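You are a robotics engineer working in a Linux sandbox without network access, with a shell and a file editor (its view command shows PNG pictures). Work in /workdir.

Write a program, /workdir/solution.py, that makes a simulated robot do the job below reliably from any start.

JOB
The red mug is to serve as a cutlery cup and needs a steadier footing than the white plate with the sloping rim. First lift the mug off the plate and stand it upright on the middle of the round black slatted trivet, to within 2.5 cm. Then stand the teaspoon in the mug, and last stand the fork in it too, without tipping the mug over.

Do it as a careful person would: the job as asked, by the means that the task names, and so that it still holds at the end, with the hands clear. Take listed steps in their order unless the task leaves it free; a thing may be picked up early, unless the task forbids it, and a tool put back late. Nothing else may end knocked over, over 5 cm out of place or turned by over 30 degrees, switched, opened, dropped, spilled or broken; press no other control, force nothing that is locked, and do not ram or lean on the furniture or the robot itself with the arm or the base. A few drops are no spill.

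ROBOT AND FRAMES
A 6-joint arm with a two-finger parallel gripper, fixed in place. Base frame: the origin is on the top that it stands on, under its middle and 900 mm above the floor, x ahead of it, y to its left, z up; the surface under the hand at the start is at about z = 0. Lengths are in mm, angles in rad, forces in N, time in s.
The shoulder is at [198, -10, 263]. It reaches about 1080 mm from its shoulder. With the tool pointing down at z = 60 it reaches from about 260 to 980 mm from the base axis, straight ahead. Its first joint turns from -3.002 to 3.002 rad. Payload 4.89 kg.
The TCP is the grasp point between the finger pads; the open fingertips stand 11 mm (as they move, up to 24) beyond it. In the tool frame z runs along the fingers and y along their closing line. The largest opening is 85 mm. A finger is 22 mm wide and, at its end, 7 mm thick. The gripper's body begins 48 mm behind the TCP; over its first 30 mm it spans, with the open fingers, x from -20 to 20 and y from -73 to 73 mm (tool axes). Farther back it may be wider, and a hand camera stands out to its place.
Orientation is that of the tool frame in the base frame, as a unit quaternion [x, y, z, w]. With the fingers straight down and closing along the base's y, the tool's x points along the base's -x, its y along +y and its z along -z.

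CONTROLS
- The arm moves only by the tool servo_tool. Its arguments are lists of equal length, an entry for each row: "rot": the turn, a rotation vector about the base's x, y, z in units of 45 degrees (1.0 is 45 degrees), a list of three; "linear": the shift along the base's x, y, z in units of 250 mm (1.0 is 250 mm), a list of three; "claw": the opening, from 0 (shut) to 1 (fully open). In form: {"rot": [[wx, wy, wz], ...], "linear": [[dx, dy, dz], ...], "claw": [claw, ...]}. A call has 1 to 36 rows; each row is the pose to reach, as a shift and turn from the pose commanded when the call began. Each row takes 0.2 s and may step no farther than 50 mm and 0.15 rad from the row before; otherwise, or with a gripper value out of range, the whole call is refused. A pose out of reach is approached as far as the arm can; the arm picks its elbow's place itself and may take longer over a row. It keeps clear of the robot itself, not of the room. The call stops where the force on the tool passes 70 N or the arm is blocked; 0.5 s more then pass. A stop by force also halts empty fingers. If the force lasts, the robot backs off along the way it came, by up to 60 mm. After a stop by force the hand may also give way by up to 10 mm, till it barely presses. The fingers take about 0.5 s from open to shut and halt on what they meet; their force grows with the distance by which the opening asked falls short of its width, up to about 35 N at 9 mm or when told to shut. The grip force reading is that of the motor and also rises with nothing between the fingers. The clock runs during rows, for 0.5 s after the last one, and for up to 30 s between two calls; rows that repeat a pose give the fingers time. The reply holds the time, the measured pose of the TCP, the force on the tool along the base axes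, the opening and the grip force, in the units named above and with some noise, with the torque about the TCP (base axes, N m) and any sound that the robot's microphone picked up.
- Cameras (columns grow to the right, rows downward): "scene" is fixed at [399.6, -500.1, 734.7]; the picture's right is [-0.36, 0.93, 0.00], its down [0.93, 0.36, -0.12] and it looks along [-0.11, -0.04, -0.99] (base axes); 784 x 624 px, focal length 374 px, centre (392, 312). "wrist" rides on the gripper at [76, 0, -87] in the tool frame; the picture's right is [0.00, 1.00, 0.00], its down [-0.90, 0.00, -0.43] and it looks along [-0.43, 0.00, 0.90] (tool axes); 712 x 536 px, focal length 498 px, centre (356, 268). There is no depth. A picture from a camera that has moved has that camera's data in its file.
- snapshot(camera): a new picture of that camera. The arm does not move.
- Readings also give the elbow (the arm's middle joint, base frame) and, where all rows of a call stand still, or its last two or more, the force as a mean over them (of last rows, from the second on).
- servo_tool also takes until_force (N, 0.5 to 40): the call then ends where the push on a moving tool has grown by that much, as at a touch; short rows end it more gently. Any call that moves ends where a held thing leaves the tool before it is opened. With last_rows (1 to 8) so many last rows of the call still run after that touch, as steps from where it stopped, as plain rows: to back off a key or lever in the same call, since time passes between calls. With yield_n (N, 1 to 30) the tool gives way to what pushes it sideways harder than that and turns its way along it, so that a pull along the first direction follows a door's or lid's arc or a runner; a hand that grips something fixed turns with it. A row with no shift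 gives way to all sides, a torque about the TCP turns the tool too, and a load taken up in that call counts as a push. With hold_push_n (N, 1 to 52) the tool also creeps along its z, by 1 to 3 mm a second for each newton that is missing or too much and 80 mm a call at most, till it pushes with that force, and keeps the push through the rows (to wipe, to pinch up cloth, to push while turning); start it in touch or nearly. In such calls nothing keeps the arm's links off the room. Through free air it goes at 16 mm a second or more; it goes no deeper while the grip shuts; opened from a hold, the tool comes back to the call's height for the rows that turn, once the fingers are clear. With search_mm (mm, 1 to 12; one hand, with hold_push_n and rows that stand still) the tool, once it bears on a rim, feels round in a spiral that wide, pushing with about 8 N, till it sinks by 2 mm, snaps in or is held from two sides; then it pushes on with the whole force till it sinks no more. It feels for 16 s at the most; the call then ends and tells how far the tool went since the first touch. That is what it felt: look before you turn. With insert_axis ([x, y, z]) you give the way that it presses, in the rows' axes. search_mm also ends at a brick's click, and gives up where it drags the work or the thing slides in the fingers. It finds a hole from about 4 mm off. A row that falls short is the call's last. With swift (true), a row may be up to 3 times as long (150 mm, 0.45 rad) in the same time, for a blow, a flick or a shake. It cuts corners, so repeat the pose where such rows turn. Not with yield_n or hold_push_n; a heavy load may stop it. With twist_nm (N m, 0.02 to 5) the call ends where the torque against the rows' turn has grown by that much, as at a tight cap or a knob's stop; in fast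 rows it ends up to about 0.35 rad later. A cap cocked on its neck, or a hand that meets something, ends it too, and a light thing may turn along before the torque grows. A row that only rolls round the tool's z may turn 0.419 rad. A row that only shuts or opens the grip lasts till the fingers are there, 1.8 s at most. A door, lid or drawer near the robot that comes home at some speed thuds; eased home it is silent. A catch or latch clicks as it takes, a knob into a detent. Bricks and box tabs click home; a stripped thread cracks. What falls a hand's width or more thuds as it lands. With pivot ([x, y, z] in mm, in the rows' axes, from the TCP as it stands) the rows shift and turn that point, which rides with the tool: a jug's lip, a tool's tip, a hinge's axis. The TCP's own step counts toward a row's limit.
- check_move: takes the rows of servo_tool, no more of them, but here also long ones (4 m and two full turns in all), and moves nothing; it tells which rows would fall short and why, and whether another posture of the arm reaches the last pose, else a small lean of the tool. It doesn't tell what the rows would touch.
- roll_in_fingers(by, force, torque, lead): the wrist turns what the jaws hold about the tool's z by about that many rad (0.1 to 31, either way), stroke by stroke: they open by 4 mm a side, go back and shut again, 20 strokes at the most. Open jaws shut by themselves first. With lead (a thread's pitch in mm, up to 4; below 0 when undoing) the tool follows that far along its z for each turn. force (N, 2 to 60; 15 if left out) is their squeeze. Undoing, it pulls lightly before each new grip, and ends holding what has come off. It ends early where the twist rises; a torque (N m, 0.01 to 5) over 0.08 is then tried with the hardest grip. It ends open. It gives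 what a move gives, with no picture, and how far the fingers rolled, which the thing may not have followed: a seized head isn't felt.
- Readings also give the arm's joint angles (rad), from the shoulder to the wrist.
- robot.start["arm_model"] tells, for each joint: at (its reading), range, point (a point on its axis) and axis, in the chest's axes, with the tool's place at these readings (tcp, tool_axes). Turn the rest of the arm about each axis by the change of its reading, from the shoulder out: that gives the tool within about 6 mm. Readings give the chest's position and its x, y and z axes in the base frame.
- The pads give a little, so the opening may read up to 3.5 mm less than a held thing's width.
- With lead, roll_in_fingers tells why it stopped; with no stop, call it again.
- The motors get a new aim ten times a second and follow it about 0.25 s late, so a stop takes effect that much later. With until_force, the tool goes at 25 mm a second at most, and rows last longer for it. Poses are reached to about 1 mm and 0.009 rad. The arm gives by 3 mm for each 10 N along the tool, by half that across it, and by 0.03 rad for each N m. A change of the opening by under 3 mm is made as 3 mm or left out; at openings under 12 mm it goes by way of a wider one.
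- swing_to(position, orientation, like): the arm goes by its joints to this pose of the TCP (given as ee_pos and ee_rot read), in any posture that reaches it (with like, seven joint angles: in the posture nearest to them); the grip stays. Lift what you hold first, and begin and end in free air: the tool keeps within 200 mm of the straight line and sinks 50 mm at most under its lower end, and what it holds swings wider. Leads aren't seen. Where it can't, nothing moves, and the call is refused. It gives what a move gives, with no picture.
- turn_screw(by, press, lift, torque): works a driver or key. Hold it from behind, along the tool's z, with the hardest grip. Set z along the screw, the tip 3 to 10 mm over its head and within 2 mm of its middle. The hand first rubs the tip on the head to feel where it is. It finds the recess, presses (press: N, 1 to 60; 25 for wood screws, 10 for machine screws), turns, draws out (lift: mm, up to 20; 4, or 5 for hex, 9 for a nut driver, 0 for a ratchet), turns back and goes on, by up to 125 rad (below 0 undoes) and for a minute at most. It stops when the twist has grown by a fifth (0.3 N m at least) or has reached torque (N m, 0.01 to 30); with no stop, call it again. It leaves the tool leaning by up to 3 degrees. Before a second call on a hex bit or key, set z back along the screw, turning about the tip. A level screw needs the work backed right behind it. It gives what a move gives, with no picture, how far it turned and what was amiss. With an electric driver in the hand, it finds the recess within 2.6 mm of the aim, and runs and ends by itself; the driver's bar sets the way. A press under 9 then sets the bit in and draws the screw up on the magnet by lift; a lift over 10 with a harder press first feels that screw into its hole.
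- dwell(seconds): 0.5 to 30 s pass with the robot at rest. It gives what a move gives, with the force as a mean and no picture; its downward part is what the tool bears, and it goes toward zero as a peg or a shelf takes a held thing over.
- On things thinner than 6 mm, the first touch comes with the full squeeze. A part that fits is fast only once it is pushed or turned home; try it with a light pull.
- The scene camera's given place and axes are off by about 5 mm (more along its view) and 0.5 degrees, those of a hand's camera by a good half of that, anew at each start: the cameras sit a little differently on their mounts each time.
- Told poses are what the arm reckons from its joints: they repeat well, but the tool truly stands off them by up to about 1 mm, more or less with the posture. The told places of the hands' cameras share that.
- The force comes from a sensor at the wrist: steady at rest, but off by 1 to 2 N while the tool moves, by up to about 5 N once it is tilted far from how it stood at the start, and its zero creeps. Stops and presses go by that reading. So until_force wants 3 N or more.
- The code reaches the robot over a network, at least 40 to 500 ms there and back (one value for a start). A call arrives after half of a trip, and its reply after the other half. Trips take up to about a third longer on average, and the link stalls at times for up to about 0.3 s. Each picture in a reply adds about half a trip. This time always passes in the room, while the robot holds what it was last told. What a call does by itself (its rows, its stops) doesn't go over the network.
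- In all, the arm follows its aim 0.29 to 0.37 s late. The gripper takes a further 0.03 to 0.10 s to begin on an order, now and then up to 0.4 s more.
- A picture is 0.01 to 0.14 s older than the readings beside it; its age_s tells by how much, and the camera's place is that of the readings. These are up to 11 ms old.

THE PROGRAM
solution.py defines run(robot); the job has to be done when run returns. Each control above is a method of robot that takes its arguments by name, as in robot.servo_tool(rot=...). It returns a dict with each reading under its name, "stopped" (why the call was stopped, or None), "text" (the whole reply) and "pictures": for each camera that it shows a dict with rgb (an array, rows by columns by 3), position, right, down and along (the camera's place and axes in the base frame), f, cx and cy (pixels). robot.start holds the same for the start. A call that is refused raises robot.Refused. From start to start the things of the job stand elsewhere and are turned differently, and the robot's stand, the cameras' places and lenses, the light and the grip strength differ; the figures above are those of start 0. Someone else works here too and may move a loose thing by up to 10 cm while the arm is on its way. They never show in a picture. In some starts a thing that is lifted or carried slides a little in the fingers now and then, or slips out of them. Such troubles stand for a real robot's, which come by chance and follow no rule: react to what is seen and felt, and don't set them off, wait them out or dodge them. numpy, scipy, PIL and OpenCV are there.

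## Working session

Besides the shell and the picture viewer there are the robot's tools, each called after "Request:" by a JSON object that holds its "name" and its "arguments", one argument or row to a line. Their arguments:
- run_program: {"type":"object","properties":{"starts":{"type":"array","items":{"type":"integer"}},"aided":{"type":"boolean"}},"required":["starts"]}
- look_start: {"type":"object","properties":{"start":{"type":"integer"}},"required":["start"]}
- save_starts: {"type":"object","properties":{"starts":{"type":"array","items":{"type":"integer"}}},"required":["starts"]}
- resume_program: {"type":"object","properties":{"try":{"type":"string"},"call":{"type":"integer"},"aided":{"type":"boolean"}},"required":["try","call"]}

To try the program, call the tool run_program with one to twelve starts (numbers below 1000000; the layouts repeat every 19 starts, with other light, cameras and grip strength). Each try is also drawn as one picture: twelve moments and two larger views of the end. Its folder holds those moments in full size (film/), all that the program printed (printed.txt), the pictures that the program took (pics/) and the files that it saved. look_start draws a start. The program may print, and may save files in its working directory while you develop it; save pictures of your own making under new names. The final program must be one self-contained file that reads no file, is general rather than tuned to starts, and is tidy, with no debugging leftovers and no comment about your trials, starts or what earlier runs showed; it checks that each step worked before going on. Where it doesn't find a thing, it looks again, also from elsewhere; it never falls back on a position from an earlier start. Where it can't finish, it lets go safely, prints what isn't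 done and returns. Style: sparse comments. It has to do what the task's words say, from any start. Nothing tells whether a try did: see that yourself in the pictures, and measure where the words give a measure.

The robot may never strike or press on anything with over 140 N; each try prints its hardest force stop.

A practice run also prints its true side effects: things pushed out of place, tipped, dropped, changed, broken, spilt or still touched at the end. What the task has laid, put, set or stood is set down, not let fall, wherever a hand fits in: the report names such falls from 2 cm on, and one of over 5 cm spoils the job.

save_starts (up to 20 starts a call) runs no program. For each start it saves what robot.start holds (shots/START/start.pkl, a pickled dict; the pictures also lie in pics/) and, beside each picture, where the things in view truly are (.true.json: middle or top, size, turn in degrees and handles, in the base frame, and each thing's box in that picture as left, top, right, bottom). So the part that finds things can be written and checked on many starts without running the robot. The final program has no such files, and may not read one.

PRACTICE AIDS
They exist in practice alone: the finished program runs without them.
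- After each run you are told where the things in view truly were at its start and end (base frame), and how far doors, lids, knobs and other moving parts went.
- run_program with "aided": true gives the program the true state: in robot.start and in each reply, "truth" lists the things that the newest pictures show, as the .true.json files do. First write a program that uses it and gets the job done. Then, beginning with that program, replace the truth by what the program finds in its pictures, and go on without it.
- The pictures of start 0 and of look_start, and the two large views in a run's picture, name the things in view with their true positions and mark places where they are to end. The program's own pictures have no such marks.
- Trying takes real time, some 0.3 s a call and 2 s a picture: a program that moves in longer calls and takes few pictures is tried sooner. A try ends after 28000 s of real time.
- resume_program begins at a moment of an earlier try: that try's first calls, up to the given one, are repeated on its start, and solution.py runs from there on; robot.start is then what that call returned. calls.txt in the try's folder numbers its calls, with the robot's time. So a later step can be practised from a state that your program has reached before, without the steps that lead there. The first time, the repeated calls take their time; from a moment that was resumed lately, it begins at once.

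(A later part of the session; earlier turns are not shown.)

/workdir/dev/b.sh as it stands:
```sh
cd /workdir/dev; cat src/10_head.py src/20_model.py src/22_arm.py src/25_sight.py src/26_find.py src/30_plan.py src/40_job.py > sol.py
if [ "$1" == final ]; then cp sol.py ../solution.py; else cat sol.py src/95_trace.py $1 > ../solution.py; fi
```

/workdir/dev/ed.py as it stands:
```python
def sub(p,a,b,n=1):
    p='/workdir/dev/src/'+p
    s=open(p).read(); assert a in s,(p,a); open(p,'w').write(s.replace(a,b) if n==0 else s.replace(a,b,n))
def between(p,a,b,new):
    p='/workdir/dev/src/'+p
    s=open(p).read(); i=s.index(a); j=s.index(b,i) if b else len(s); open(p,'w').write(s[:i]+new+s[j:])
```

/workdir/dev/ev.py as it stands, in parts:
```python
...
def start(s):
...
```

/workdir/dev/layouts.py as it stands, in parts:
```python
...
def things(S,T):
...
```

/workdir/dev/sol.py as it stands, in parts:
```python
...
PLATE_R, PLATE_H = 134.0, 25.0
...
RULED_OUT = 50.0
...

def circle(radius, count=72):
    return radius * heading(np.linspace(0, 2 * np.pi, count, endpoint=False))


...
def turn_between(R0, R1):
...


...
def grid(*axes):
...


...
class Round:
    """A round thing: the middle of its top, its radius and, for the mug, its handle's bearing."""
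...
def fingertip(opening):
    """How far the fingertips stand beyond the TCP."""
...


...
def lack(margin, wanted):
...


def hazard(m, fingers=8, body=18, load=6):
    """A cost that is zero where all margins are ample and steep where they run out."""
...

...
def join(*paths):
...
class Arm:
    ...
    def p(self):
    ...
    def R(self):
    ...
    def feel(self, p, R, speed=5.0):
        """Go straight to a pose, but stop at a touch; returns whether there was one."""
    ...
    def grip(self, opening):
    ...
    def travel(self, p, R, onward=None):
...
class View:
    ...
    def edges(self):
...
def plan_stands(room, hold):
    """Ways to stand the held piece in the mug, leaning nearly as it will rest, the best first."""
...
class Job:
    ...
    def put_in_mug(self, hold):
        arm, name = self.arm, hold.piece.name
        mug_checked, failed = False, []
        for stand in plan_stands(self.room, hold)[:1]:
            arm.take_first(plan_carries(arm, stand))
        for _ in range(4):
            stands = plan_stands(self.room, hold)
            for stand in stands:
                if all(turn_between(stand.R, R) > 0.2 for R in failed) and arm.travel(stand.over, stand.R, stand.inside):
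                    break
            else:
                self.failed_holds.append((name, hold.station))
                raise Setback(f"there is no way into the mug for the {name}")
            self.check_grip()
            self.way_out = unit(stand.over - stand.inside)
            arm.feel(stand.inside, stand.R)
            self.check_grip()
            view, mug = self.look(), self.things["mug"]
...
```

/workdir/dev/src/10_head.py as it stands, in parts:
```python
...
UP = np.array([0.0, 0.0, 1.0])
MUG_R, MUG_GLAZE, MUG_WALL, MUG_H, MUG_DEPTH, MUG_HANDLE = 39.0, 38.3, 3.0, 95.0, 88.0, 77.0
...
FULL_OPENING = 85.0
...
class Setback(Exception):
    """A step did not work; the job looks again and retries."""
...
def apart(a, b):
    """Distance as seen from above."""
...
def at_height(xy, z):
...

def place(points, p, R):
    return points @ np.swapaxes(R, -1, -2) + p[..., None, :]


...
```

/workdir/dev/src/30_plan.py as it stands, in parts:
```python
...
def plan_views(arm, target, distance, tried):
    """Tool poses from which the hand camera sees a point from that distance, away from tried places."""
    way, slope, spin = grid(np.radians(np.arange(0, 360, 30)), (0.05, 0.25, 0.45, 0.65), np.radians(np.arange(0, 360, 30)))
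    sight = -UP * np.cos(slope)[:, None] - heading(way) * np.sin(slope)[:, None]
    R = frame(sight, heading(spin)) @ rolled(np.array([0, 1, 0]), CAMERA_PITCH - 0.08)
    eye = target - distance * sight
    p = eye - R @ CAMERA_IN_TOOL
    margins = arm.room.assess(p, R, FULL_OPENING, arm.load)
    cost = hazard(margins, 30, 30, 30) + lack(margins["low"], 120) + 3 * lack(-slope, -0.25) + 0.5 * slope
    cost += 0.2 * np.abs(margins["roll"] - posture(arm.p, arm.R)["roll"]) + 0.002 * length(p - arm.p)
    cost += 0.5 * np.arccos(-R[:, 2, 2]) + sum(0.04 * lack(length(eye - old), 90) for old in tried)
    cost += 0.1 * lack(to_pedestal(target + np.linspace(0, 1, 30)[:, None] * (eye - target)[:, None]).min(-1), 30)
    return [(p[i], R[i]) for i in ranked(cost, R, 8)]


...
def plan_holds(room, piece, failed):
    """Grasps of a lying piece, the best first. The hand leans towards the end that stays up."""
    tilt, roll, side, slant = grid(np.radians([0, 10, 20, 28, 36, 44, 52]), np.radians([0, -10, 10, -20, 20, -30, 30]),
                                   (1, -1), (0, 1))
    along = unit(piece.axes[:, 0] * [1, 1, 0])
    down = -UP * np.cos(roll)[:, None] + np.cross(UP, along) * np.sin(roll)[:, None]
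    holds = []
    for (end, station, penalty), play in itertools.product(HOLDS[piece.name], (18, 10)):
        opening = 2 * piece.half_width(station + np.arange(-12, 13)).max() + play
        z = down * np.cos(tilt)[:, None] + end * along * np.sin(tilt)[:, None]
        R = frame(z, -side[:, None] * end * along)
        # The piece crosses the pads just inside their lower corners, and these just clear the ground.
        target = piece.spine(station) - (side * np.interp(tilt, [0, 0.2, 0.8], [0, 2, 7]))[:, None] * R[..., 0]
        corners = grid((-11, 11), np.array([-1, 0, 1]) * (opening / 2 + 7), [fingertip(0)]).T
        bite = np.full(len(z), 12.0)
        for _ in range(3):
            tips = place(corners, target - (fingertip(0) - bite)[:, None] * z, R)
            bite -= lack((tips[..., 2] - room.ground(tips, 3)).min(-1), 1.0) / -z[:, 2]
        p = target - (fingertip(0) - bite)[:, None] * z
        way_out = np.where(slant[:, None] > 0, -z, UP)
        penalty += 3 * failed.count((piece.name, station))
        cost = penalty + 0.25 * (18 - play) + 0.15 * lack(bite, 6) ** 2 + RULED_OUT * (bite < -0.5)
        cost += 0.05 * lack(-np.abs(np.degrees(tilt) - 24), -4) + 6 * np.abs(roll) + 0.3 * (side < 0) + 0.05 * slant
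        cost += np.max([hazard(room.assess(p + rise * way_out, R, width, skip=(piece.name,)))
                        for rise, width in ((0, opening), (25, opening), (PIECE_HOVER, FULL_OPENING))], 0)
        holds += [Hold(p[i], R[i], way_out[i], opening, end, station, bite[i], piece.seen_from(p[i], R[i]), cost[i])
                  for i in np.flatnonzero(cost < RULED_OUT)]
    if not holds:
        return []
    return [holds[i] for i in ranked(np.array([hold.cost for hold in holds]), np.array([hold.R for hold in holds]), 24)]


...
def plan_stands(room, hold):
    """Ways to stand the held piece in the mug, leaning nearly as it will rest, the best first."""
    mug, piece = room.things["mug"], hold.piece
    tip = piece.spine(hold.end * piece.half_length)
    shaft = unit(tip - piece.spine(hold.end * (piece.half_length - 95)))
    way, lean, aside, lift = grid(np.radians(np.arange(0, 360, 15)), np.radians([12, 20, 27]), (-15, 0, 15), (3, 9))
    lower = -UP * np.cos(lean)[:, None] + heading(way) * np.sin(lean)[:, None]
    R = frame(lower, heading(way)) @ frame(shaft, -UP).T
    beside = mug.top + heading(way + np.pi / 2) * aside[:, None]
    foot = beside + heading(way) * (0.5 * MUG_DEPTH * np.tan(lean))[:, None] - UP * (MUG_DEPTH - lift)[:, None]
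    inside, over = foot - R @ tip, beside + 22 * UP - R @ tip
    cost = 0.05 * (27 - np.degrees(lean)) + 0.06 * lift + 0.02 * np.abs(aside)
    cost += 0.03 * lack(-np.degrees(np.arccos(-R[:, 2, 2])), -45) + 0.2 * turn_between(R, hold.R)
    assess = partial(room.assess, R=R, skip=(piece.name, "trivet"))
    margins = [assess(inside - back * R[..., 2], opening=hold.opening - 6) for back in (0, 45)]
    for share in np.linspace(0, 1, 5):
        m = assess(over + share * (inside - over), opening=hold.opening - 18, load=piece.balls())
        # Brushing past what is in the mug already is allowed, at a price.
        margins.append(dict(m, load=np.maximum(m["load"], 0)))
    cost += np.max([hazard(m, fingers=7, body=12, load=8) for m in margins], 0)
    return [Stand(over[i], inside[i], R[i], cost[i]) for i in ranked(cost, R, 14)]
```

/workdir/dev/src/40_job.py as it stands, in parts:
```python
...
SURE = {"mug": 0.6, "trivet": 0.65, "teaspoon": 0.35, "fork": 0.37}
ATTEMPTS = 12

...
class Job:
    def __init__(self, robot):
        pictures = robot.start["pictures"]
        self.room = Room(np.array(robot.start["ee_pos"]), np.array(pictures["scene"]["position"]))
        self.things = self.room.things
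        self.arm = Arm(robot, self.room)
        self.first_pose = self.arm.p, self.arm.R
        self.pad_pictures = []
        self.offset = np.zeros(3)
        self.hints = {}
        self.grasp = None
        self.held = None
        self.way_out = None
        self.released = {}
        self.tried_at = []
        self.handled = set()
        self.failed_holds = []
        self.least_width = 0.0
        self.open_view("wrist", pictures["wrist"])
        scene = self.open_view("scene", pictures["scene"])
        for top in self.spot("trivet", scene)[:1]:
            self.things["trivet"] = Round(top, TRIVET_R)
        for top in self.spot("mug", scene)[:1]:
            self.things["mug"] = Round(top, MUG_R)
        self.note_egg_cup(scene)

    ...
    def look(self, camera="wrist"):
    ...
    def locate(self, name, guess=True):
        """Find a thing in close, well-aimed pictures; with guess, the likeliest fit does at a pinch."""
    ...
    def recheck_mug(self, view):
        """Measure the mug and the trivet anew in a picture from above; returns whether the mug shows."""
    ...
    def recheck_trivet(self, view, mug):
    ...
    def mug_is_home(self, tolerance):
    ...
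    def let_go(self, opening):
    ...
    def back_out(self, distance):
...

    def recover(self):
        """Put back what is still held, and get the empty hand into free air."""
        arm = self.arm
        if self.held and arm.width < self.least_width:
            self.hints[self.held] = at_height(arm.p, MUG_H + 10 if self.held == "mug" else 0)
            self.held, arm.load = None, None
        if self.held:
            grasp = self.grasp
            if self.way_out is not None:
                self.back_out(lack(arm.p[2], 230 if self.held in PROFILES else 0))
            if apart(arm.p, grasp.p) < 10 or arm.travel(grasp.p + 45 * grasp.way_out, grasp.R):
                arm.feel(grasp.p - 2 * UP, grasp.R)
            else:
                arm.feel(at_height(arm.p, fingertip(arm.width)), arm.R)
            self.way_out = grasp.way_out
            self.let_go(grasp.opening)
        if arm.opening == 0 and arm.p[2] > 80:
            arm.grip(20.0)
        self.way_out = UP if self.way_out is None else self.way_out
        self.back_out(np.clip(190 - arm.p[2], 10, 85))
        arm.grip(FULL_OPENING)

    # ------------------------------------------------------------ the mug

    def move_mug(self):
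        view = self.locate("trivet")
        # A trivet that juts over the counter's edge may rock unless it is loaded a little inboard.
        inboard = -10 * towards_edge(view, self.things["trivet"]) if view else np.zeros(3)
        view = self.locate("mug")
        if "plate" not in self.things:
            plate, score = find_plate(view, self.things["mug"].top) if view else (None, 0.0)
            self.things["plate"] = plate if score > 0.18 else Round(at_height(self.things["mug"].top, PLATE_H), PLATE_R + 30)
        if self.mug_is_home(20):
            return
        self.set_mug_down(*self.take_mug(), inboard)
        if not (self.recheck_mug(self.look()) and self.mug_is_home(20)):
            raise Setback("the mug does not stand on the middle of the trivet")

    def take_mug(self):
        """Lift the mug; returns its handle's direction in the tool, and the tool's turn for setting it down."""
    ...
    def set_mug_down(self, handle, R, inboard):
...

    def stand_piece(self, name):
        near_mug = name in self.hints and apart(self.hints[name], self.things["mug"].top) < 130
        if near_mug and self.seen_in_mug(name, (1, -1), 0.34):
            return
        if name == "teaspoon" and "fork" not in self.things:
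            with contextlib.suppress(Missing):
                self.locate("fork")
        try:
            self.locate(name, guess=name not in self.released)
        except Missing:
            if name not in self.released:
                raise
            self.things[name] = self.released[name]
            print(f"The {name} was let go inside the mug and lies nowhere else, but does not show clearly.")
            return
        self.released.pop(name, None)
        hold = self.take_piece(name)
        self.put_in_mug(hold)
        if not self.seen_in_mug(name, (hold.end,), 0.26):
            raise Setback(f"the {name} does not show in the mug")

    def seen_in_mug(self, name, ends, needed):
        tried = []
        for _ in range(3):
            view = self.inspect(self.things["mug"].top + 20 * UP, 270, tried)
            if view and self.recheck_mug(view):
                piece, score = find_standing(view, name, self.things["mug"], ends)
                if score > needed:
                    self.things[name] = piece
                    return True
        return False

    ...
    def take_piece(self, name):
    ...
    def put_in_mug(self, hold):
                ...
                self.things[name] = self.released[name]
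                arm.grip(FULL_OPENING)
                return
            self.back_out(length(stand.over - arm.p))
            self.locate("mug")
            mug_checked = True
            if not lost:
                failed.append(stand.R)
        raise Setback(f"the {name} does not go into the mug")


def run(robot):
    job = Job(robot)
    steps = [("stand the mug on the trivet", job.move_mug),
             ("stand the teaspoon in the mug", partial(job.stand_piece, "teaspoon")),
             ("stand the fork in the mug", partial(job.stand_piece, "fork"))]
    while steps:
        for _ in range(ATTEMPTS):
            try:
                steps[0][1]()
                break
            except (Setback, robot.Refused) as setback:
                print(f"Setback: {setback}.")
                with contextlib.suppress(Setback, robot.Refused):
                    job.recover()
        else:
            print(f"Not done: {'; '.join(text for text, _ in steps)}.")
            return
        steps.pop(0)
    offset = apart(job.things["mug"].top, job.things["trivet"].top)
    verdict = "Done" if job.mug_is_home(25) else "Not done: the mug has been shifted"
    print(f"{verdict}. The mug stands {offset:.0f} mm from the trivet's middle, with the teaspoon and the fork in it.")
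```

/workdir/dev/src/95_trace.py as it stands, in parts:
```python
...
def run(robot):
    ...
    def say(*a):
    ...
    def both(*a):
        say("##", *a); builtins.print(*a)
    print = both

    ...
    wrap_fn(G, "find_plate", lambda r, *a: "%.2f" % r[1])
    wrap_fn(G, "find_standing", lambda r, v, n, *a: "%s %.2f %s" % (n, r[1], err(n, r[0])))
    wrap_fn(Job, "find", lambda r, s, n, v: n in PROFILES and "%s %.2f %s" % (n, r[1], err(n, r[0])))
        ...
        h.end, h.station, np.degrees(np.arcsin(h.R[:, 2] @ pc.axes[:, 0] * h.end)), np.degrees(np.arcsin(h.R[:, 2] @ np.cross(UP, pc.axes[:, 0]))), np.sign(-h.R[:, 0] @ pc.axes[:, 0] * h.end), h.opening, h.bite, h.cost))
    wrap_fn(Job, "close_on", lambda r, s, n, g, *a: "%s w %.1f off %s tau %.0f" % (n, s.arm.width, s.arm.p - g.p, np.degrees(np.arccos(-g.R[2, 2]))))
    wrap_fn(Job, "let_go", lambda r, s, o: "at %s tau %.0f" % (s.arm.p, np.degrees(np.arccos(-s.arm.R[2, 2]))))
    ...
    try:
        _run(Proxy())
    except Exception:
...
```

Request:
{"name": "run_program", "arguments": {
  "starts": [26,27,29,30,32,33],
  "aided": true
}}

```text
start 26: the program ran to its end; ended at 56 s after 47 calls; force stops 0; side effects: none; picture: runs/020_start26/film.png
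truly, at the start (base frame, mm): mug middle [602.0, -183.0, 54.0], turned 179.0 degrees; trivet middle [620.0, 30.0, 9.0], turned 180.0 degrees; teaspoon middle [450.0, 50.0, 7.0], turned -90.0 degrees; clean mug top [620.0, -183.0, 13.0], turned 179.0 degrees; fork middle [440.0, -150.0, 11.0], turned -90.0 degrees; egg cup middle [400.0, -350.0, 31.0], turned 180.0 degrees; dinner plate middle [620.0, -230.0, 13.0], turned 180.0 degrees
truly, at the end (base frame, mm): mug middle [603.0, 27.0, 66.0], turned 180.0 degrees; trivet middle [620.0, 30.0, 9.0], turned -180.0 degrees; teaspoon middle [450.0, 50.0, 7.0], turned -90.0 degrees; clean mug top [621.0, 27.0, 25.0], turned 180.0 degrees; fork middle [440.0, -150.0, 11.0], turned -90.0 degrees; dinner plate middle [620.0, -230.0, 13.0], turned 180.0 degrees
Setback: DROP mug at [ 621. -184.  170.].
Done. The mug stands 1 mm from the trivet's middle, with the teaspoon and the fork in it.

start 27: the program ran to its end; ended at 72 s after 50 calls; force stops 0; side effects: none; picture: runs/020_start27/film.png
truly, at the start (base frame, mm): mug middle [664.0, -161.0, 54.0], turned -180.0 degrees; trivet middle [747.0, 91.0, 9.0], turned -155.0 degrees; teaspoon middle [423.0, 59.0, 7.0], turned 163.0 degrees; clean mug top [682.0, -161.0, 13.0], turned -180.0 degrees; fork middle [388.0, -103.0, 11.0], turned 115.0 degrees; egg cup middle [476.0, -300.0, 31.0], turned 180.0 degrees; dinner plate middle [696.0, -180.0, 13.0], turned 180.0 degrees
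truly, at the end (base frame, mm): mug middle [731.0, 88.0, 66.0], turned 180.0 degrees; trivet middle [747.0, 91.0, 9.0], turned -155.0 degrees; teaspoon middle [423.0, 59.0, 7.0], turned 163.0 degrees; clean mug top [748.0, 88.0, 25.0], turned 180.0 degrees; fork middle [388.0, -103.0, 11.0], turned 115.0 degrees; dinner plate middle [696.0, -180.0, 13.0], turned -180.0 degrees
Setback: DROP mug at [ 712. -166.  170.].
Done. The mug stands 3 mm from the trivet's middle, with the teaspoon and the fork in it.

start 29: the program ran to its end; ended at 173 s after 153 calls; force stops 0; side effects: clean mug tipped; picture: runs/020_start29/film.png
truly, at the start (base frame, mm): mug middle [498.0, -255.0, 54.0], turned -180.0 degrees; trivet middle [514.0, 54.0, 9.0], turned -77.0 degrees; teaspoon middle [350.0, 50.0, 7.0], turned -90.0 degrees; clean mug top [516.0, -255.0, 13.0], turned -180.0 degrees; fork middle [267.0, -34.0, 11.0], turned -69.0 degrees; egg cup middle [300.0, -350.0, 31.0], turned 180.0 degrees; dinner plate middle [520.0, -230.0, 13.0], turned 180.0 degrees
truly, at the end (base frame, mm): mug middle [488.0, -225.0, 38.0], turned 168.0 degrees; trivet middle [514.0, 54.0, 9.0], turned -77.0 degrees; teaspoon middle [350.0, 50.0, 7.0], turned -90.0 degrees; fork middle [267.0, -34.0, 11.0], turned -69.0 degrees; dinner plate middle [520.0, -230.0, 13.0], turned 180.0 degrees
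Setback: the mug has slid in the fingers.
solution.py:1643: RuntimeWarning: invalid value encountered in arccos
  wrap_fn(Job, "let_go", lambda r, s, o: "at %s tau %.0f" % (s.arm.p, np.degrees(np.arccos(-s.arm.R[2, 2]))))
Setback: DROP mug at [ 527. -140.  171.].
Setback: the mug is nowhere to be seen.
Setback: the mug is nowhere to be seen.
Not done: stand the mug on the trivet; stand the teaspoon in the mug; stand the fork in the mug.

start 30: the program ran to its end; ended at 311 s after 264 calls; force stops 0; side effects: clean mug tipped; clean mug was dropped, not set down; picture: runs/020_start30/film.png
truly, at the start (base frame, mm): mug middle [668.0, -55.0, 54.0], turned -180.0 degrees; trivet middle [738.0, 211.0, 9.0], turned -55.0 degrees; teaspoon middle [377.0, 245.0, 7.0], turned 123.0 degrees; clean mug top [686.0, -55.0, 13.0], turned -180.0 degrees; fork middle [407.0, 30.0, 11.0], turned -137.0 degrees; egg cup middle [495.0, -200.0, 31.0], turned 180.0 degrees; dinner plate middle [715.0, -80.0, 13.0], turned 180.0 degrees
truly, at the end (base frame, mm): mug middle [672.0, 81.0, 41.0], turned 173.0 degrees; trivet middle [738.0, 211.0, 9.0], turned -55.0 degrees; teaspoon middle [377.0, 245.0, 7.0], turned 123.0 degrees; clean mug top [706.0, 108.0, 34.0], turned 173.0 degrees; fork middle [407.0, 30.0, 11.0], turned -137.0 degrees; dinner plate middle [715.0, -80.0, 13.0], turned -180.0 degrees; egg cup middle [495.0, -200.0, 31.0], turned 180.0 degrees
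Setback: DROP mug at [730. 125. 170.].
Setback: the mug is nowhere to be seen.
Setback: the mug is nowhere to be seen.
Setback: the mug is nowhere to be seen.
Not done: stand the mug on the trivet; stand the teaspoon in the mug; stand the fork in the mug.

start 32: the program ran to its end; ended at 234 s after 184 calls; force stops 0; side effects: clean mug tipped; picture: runs/020_start32/film.png
truly, at the start (base frame, mm): mug middle [548.0, -256.0, 54.0], turned -180.0 degrees; trivet middle [734.0, 39.0, 9.0], turned -5.0 degrees; teaspoon middle [378.0, -23.0, 7.0], turned 174.0 degrees; clean mug top [566.0, -256.0, 13.0], turned -180.0 degrees; fork middle [298.0, -225.0, 11.0], turned -82.0 degrees
truly, at the end (base frame, mm): mug middle [634.0, -77.0, 41.0], turned 167.0 degrees; trivet middle [734.0, 39.0, 9.0], turned -5.0 degrees; teaspoon middle [378.0, -23.0, 7.0], turned 174.0 degrees; clean mug top [671.0, -54.0, 33.0], turned 167.0 degrees; fork middle [298.0, -225.0, 11.0], turned -82.0 degrees; dinner plate middle [584.0, -230.0, 13.0], turned -180.0 degrees
Setback: the mug has slid in the fingers.
Setback: DROP mug at [687. -45. 150.].
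Setback: the mug is nowhere to be seen.
Setback: the mug is nowhere to be seen.
Not done: stand the mug on the trivet; stand the teaspoon in the mug; stand the fork in the mug.

start 33: the program ran to its end; ended at 282 s after 212 calls; force stops 0; side effects: clean mug tipped; picture: runs/020_start33/film.png
truly, at the start (base frame, mm): mug middle [560.0, -200.0, 54.0], turned -180.0 degrees; trivet middle [702.0, 99.0, 9.0], turned 124.0 degrees; teaspoon middle [374.0, 68.0, 7.0], turned -97.0 degrees; clean mug top [578.0, -200.0, 13.0], turned -180.0 degrees; fork middle [256.0, -169.0, 11.0], turned -63.0 degrees
truly, at the end (base frame, mm): mug middle [551.0, -186.0, 37.0], turned 147.0 degrees; trivet middle [702.0, 99.0, 9.0], turned 124.0 degrees; teaspoon middle [374.0, 68.0, 7.0], turned -97.0 degrees; clean mug top [587.0, -161.0, 44.0], turned 147.0 degrees; fork middle [256.0, -169.0, 11.0], turned -63.0 degrees; dinner plate middle [572.0, -180.0, 13.0], turned -180.0 degrees; egg cup middle [352.0, -300.0, 31.0], turned 180.0 degrees
Setback: DROP mug at [ 614. -118.  170.].
Setback: the mug is nowhere to be seen.
Setback: the mug is nowhere to be seen.
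Setback: the mug is nowhere to be seen.
Not done: stand the mug on the trivet; stand the teaspoon in the mug; stand the fork in the mug.
```

```bash
cd /workdir/dev && cat > e1.py <<'EOF'
from ed import *
J='40_job.py'
sub(J,'ATTEMPTS = 12','PATIENCE = 25')
sub(J,'''        self.hints = {}
''','''        self.mug_placed = False
        self.stood = []
        self.hints = {}
''')
between(J,'    def recover(self):','    # ------------------------------------------------------------ the mug','''    def put_back(self):
        arm, grasp = self.arm, self.grasp
        if self.way_out is not None:
            self.back_out(lack(arm.p[2], 230 if self.held in PROFILES else 0))
        if apart(arm.p, grasp.p) < 10 or arm.travel(grasp.p + 45 * grasp.way_out, grasp.R):
            arm.feel(grasp.p - 2 * UP, grasp.R)
        else:
            arm.feel(at_height(arm.p, fingertip(arm.width)), arm.R)
        self.way_out = grasp.way_out
        self.let_go(grasp.opening)

    def recover(self):
        """Put back what is still held, and get the open hand into free air."""
        arm = self.arm
        if self.held and arm.width < self.least_width:
            self.hints[self.held] = at_height(arm.p, MUG_H + 10 if self.held == "mug" else 0)
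            self.held, arm.load = None, None
        if self.held:
            self.put_back()
        self.way_out = UP if self.way_out is None else self.way_out
        self.back_out(np.clip(190 - arm.p[2], 10, 85))
        arm.grip(FULL_OPENING)

''')
sub(J,'''        if self.mug_is_home(20):
            return
        self.set_mug_down(*self.take_mug(), inboard)
        if not (self.recheck_mug(self.look()) and self.mug_is_home(20)):
            raise Setback("the mug does not stand on the middle of the trivet")
''','''        if not self.mug_is_home(20):
            self.set_mug_down(*self.take_mug(), inboard)
            if not (self.recheck_mug(self.look()) and self.mug_is_home(20)):
                raise Setback("the mug does not stand on the middle of the trivet")
        self.mug_placed = True
''')
between(J,'    def stand_piece(self, name):','    def seen_in_mug','''    def stand_piece(self, name):
        near_mug = name in self.hints and apart(self.hints[name], self.things["mug"].top) < 130
        if not (near_mug and self.seen_in_mug(name, (1, -1), 0.34)) and self.still_lies_about(name):
            hold = self.take_piece(name)
            self.put_in_mug(hold)
            if not self.seen_in_mug(name, (hold.end,), 0.26):
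                raise Setback(f"the {name} does not show in the mug")
        self.stood.append(name)

    def still_lies_about(self, name):
        """Find a piece on the counter; one that was let go inside the mug and lies nowhere else is in the mug."""
        if name == "teaspoon" and "fork" not in self.things:
            with contextlib.suppress(Missing):
                self.locate("fork")
        try:
            self.locate(name, guess=name not in self.released)
        except Missing:
            if name not in self.released:
                raise
            self.things[name] = self.released[name]
            print(f"The {name} was let go inside the mug and lies nowhere else, but does not show clearly.")
            return False
        self.released.pop(name, None)
        return True

''')
sub(J,'''            self.locate("mug")
            mug_checked = True
''','''            self.recheck_trivet(self.locate("mug", guess=False), self.things["mug"])
            if not self.stood and not self.mug_is_home(23):
                self.mug_placed = False
                raise Setback("the mug has been moved off the middle of the trivet")
            mug_checked = True
''')
between(J,'def run(robot):',None,'''    # ------------------------------------------------------------ the whole

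    def open_steps(self):
        steps = [] if self.mug_placed else [("stand the mug on the trivet", self.move_mug)]
        return steps + [(f"stand the {name} in the mug", partial(self.stand_piece, name))
                        for name in PROFILES if name not in self.stood]

    def work(self):
        """Take the steps in turn, starting one afresh after any mishap; ends with a free hand."""
        patience, upset = PATIENCE, False
        while self.open_steps() and patience > 0:
            try:
                if upset:
                    self.recover()
                    upset = False
                self.open_steps()[0][1]()
            except Exception as mishap:
                print(f"Setback: {mishap}.")
                patience -= 7 if isinstance(mishap, Missing) else 1
                upset = True
        for _ in range(3 * upset):
            with contextlib.suppress(Exception):
                self.recover()
                return


def run(robot):
    job = Job(robot)
    job.work()
    if job.open_steps():
        print(f"Not done: {'; '.join(text for text, _ in job.open_steps())}.")
    elif not job.mug_is_home(25):
        print("Not done: the mug holds the teaspoon and the fork, but is off the middle of the trivet.")
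    else:
        offset = apart(job.things["mug"].top, job.things["trivet"].top)
        print(f"Done: the mug stands {offset:.0f} mm from the trivet's middle, with the teaspoon and the fork in it.")
''')
sub(J,'''        raise Setback(f"the {name} does not go into the mug")


''','''        raise Setback(f"the {name} does not go into the mug")

''')
sub('95_trace.py','''        say("##", *a); builtins.print(*a)''','''        say("##", *a); builtins.print(*a)
        if sys.exc_info()[0] and not issubclass(sys.exc_info()[0], Setback): say("BUG", traceback.format_exc()); builtins.print("BUG")''')
sub('95_trace.py','np.arccos(-s.arm.R[2, 2])','np.arccos(min(1, -s.arm.R[2, 2]))')
sub('95_trace.py','np.arccos(-g.R[2, 2])','np.arccos(min(1, -g.R[2, 2]))')
sub('30_plan.py','cost += 0.5 * np.arccos(-R[:, 2, 2])','cost += 0.5 * slant(R)')
sub('30_plan.py','np.degrees(np.arccos(-R[:, 2, 2]))','np.degrees(slant(R))')
sub('30_plan.py','side, slant = grid','side, oblique = grid')
sub('30_plan.py','np.where(slant[:, None] > 0','np.where(oblique[:, None] > 0')
sub('30_plan.py','0.05 * slant\n','0.05 * oblique\n')
sub('10_head.py','def place(points','''def slant(R):
    """The angle of the tool from pointing straight down."""
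    return np.arccos(np.clip(-R[..., 2, 2], -1, 1))


def place(points''')
EOF
python e1.py; ./b.sh; awk 'length>120{print FILENAME": "FNR": "$0}' src/[1-4]*.py | grep -v 35_plan2
```

```text
src/30_plan.py: 40:     way, slope, spin = grid(np.radians(np.arange(0, 360, 30)), (0.05, 0.25, 0.45, 0.65), np.radians(np.arange(0, 360, 30)))
src/30_plan.py: 64:     cost += np.maximum(hazard(start), hazard(hover)) + hazard(end) + RULED_OUT * (np.abs(start["roll"] - end["roll"]) > 2.5)
src/30_plan.py: 77:     tilt, roll, side, oblique = grid(np.radians([0, 10, 20, 28, 36, 44, 52]), np.radians([0, -10, 10, -20, 20, -30, 30]),
src/30_plan.py: 116:     """Low paths that bring a held piece near the mug and turn it as it is to go in, well away from the counter's edges."""
src/30_plan.py: 119:     way, distance, yaw = grid(np.radians(np.arange(0, 360, 15)), (130, 170, 210, 260), (turn, turn - np.sign(turn) * 2 * np.pi, 0))
src/40_job.py: 252:             self.things["plate"] = plate if score > 0.18 else Round(at_height(self.things["mug"].top, PLATE_H), PLATE_R + 30)
src/40_job.py: 423:                 if all(turn_between(stand.R, R) > 0.2 for R in failed) and arm.travel(stand.over, stand.R, stand.inside):
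```

```bash
cd /workdir/dev && cat > e1.py <<'EOF'
from ed import *
import re
for f in ('25_sight.py','26_find.py','30_plan.py','40_job.py'):
    p='src/'+f; s=open(p).read(); open(p,'w').write(re.sub(r'np\.radians\(np\.arange\(0, 360, (\d+)(?:\.0)?\)\)',r'all_round(\1)',s))
sub('10_head.py','def circle(','''def all_round(degrees):
    return np.radians(np.arange(0, 360, degrees))


def circle(''')
P='30_plan.py'
sub(P,'''    cost += np.maximum(hazard(start), hazard(hover)) + hazard(end) + RULED_OUT * (np.abs(start["roll"] - end["roll"]) > 2.5)
''','''    cost += np.maximum(hazard(start), hazard(hover)) + hazard(end)
    cost += RULED_OUT * (np.abs(start["roll"] - end["roll"]) > 2.5)
''')
sub(P,'''    tilt, roll, side, oblique = grid(np.radians([0, 10, 20, 28, 36, 44, 52]), np.radians([0, -10, 10, -20, 20, -30, 30]),
                                   (1, -1), (0, 1))''','''    tilt, roll, side, oblique = grid(np.radians([0, 10, 20, 28, 36, 44, 52]),
                                     np.radians([0, -10, 10, -20, 20, -30, 30]), (1, -1), (0, 1))''')
sub(P,'''"""Low paths that bring a held piece near the mug and turn it as it is to go in, well away from the counter's edges."""''','''"""Low paths, well inside the counter's edges, that bring a held piece near the mug and turn it to go in."""''')
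J='40_job.py'
sub(J,'''            self.things["plate"] = plate if score > 0.18 else Round(at_height(self.things["mug"].top, PLATE_H), PLATE_R + 30)
''','''            roughly = Round(at_height(self.things["mug"].top, PLATE_H), PLATE_R + 30)
            self.things["plate"] = plate if score > 0.18 else roughly
''')
sub(J,'''            stands = plan_stands(self.room, hold)
            for stand in stands:
                if all(turn_between(stand.R, R) > 0.2 for R in failed) and arm.travel(stand.over, stand.R, stand.inside):
''','''            for stand in plan_stands(self.room, hold):
                untried = all(turn_between(stand.R, R) > 0.2 for R in failed)
                if untried and arm.travel(stand.over, stand.R, stand.inside):
''')
EOF
python e1.py; ./b.sh; awk 'length>120{print FILENAME": "FNR": "$0}' sol.py; python t32.py; python -m pyflakes sol.py 2>&1 | head
```

```text
-1 12 0.5
0.5664317607879639 [array([643.,  22.,  71.]), array([643.,  22.,  71.]), array([664.,  -5.,  71.]), array([664.,  -5.,  71.])]
python3.13: No module named pyflakes
```

Request:
{"name": "run_program", "arguments": {
  "starts": [29,32,34,35,36,37,38,39,40,41,42,50],
  "aided": true
}}

```text
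start 29: the program ran to its end; ended at 417 s after 287 calls; force stops 0; side effects: none; picture: runs/021_start29/film.png
truly, at the start (base frame, mm): mug middle [498.0, -255.0, 54.0], turned -180.0 degrees; trivet middle [514.0, 54.0, 9.0], turned -77.0 degrees; teaspoon middle [350.0, 50.0, 7.0], turned -90.0 degrees; clean mug top [516.0, -255.0, 13.0], turned -180.0 degrees; fork middle [267.0, -34.0, 11.0], turned -69.0 degrees; egg cup middle [300.0, -350.0, 31.0], turned 180.0 degrees; dinner plate middle [520.0, -230.0, 13.0], turned 180.0 degrees
truly, at the end (base frame, mm): mug middle [497.0, 41.0, 66.0], turned -180.0 degrees; trivet middle [514.0, 54.0, 9.0], turned -77.0 degrees; teaspoon middle [516.0, 36.0, 84.0], turned -70.0 degrees; clean mug top [514.0, 41.0, 25.0], turned -180.0 degrees; fork middle [508.0, 67.0, 105.0], turned 123.0 degrees; dinner plate middle [520.0, -230.0, 13.0], turned -180.0 degrees
Setback: stopped in row 6: the held thing left the tool.
Setback: the fork is not between the fingers.
Setback: the fork is not between the fingers.
Setback: stopped in row 10: the held thing left the tool.
Done: the mug stands 13 mm from the trivet's middle, with the teaspoon and the fork in it.

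start 32: the program did not end by itself; ended at 89 s after 48 calls; force stops 0; side effects: none; picture: runs/021_start32/film.png
truly, at the start (base frame, mm): mug middle [548.0, -256.0, 54.0], turned -180.0 degrees; trivet middle [734.0, 39.0, 9.0], turned -5.0 degrees; teaspoon middle [378.0, -23.0, 7.0], turned 174.0 degrees; clean mug top [566.0, -256.0, 13.0], turned -180.0 degrees; fork middle [298.0, -225.0, 11.0], turned -82.0 degrees
truly, at the end (base frame, mm): mug middle [715.0, 37.0, 66.0], turned -180.0 degrees; trivet middle [734.0, 39.0, 9.0], turned -5.0 degrees; teaspoon middle [378.0, -23.0, 7.0], turned 174.0 degrees; clean mug top [733.0, 37.0, 25.0], turned -180.0 degrees; fork middle [298.0, -225.0, 11.0], turned -82.0 degrees; egg cup middle [364.0, -350.0, 31.0], turned 180.0 degrees; dinner plate middle [584.0, -230.0, 13.0], turned 180.0 degrees

start 34: the simulator could not run this start; take another

start 35: the program ran to its end; ended at 272 s after 115 calls; force stops 0; side effects: none; picture: runs/021_start35/film.png
truly, at the start (base frame, mm): mug middle [266.0, -440.0, 54.0], turned 136.0 degrees; trivet middle [567.0, -318.0, 9.0], turned -129.0 degrees; teaspoon middle [339.0, -71.0, 7.0], turned -24.0 degrees; clean mug top [279.0, -453.0, 13.0], turned 136.0 degrees; fork middle [233.0, -233.0, 11.0], turned -135.0 degrees; dinner plate middle [304.0, -417.0, 13.0], turned 135.0 degrees
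truly, at the end (base frame, mm): mug middle [559.0, -314.0, 66.0], turned 136.0 degrees; trivet middle [567.0, -318.0, 9.0], turned -129.0 degrees; teaspoon middle [581.0, -324.0, 85.0], turned -47.0 degrees; clean mug top [572.0, -326.0, 25.0], turned 136.0 degrees; fork middle [570.0, -354.0, 106.0], turned -69.0 degrees; dinner plate middle [304.0, -417.0, 13.0], turned 135.0 degrees
Setback: stopped in row 6: the held thing left the tool.
Setback: the fork is not between the fingers.
Done: the mug stands 8 mm from the trivet's middle, with the teaspoon and the fork in it.

start 36: the simulator could not run this start; take another

start 37: the program ran to its end; ended at 286 s after 110 calls; force stops 0; side effects: none; picture: runs/021_start37/film.png
truly, at the start (base frame, mm): mug middle [42.0, -484.0, 54.0], turned 90.0 degrees; trivet middle [298.0, -616.0, 9.0], turned 89.0 degrees; teaspoon middle [265.0, -291.0, 7.0], turned -125.0 degrees; fork middle [50.0, -269.0, 11.0], turned -15.0 degrees
truly, at the end (base frame, mm): mug middle [283.0, -602.0, 66.0], turned 90.0 degrees; trivet middle [298.0, -616.0, 9.0], turned 89.0 degrees; teaspoon middle [289.0, -631.0, 83.0], turned 157.0 degrees; clean mug top [283.0, -620.0, 25.0], turned 90.0 degrees; fork middle [300.0, -633.0, 108.0], turned -59.0 degrees; dinner plate middle [20.0, -482.0, 13.0], turned 90.0 degrees
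Setback: the teaspoon is not between the fingers.
Done: the mug stands 13 mm from the trivet's middle, with the teaspoon and the fork in it.

start 38: the program did not end by itself; ended at 89 s after 49 calls; force stops 0; side effects: clean teaspoon is still touched; picture: runs/021_start38/film.png
truly, at the start (base frame, mm): mug middle [318.0, -557.0, 54.0], turned 135.0 degrees; trivet middle [484.0, -392.0, 9.0], turned 135.0 degrees; teaspoon middle [158.0, -284.0, 7.0], turned -157.0 degrees; clean mug top [330.0, -569.0, 13.0], turned 135.0 degrees; fork middle [248.0, -317.0, 11.0], turned 52.0 degrees; dinner plate middle [301.0, -576.0, 13.0], turned 135.0 degrees
truly, at the end (base frame, mm): mug middle [464.0, -396.0, 66.0], turned 136.0 degrees; trivet middle [484.0, -392.0, 9.0], turned 135.0 degrees; teaspoon middle [158.0, -285.0, 52.0], turned -158.0 degrees; clean mug top [477.0, -409.0, 25.0], turned 136.0 degrees; fork middle [248.0, -317.0, 11.0], turned 52.0 degrees; egg cup middle [60.0, -506.0, 31.0], turned 135.0 degrees; dinner plate middle [301.0, -576.0, 13.0], turned 135.0 degrees

start 39: the program ran to its end; ended at 248 s after 82 calls; force stops 0; side effects: none; picture: runs/021_start39/film.png
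truly, at the start (base frame, mm): mug middle [564.0, -187.0, 54.0], turned 180.0 degrees; trivet middle [562.0, 97.0, 9.0], turned 31.0 degrees; teaspoon middle [339.0, 128.0, 7.0], turned -152.0 degrees; clean mug top [582.0, -187.0, 13.0], turned 180.0 degrees; fork middle [262.0, -140.0, 11.0], turned -102.0 degrees; dinner plate middle [535.0, -180.0, 13.0], turned 180.0 degrees; egg cup middle [315.0, -300.0, 31.0], turned 180.0 degrees
truly, at the end (base frame, mm): mug middle [545.0, 86.0, 66.0], turned 180.0 degrees; trivet middle [562.0, 97.0, 9.0], turned 31.0 degrees; teaspoon middle [578.0, 86.0, 85.0], turned -141.0 degrees; clean mug top [563.0, 86.0, 25.0], turned 180.0 degrees; fork middle [572.0, 63.0, 104.0], turned -58.0 degrees; dinner plate middle [535.0, -180.0, 13.0], turned 180.0 degrees
Done: the mug stands 9 mm from the trivet's middle, with the teaspoon and the fork in it.

start 40: the simulator could not run this start; take another

start 41: the simulator could not run this start; take another

start 42: the simulator could not run this start; take another

start 50: the simulator could not run this start; take another
```

```bash
cd /workdir/dev && free -m; cat /sys/fs/cgroup/memory.max /sys/fs/cgroup/memory.peak /sys/fs/cgroup/memory.events 2>/dev/null; df -h /workdir | tail -1; du -sh ../runs; for s in 32 38; do ls ../runs/021_start$s; tail -3 ../runs/021_start$s/log.txt | cut -c1-150; cat ../runs/021_start$s/printed.txt | tail -3; done; ls ../runs | grep 021; grep "end cpu" ../runs/021*/log.txt; /usr/bin/env python - <<'EOF'
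import resource,runpy
runpy.run_path('t32.py'); print(resource.getrusage(0).ru_maxrss/1024)
EOF
```

```text
               total        used        free      shared  buff/cache   available
Mem:            3984         356        3471          13         379        3628
Swap:              0           0           0
/dev/vda        252G  4.0G   78G   5% /
2.6G	../runs
calls.txt
film
film.png
log.txt
pics
printed.txt
solution.py
   86     find fork 0.23 err [ -92.3 -197.8   30.1] face 1.0 tilt 0
   86     examine fork 0.23 err [ -92.3 -197.8   30.1] face 1.0 tilt 0
   86 pic 16 scene work/stand_piece/still_lies_about/locate/places [290. -59. 196.]
calls.txt
film
film.png
log.txt
pics
printed.txt
solution.py
   82 pic 15 wrist work/stand_piece/take_piece/refit [ 183. -275.   26.]
   82     refit teaspoon 0.26 err [-0.2  0.4  2. ] face 1.0 tilt 0 moved 0.8
   87     close_on teaspoon w 7.6 off [ 0.  -0.3 -0.2] tau 28
021_start29
021_start32
021_start34
021_start35
021_start36
021_start37
021_start38
021_start39
021_start40
021_start41
021_start42
021_start50
../runs/021_start29/log.txt:  416 end cpu 147
../runs/021_start35/log.txt:  272 end cpu 120
../runs/021_start37/log.txt:  286 end cpu 127
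../runs/021_start39/log.txt:  247 end cpu 94
-1 12 0.5
0.6887509822845459 [array([643.,  22.,  71.]), array([643.,  22.,  71.]), array([664.,  -5.,  71.]), array([664.,  -5.,  71.])]
293.74609375
```

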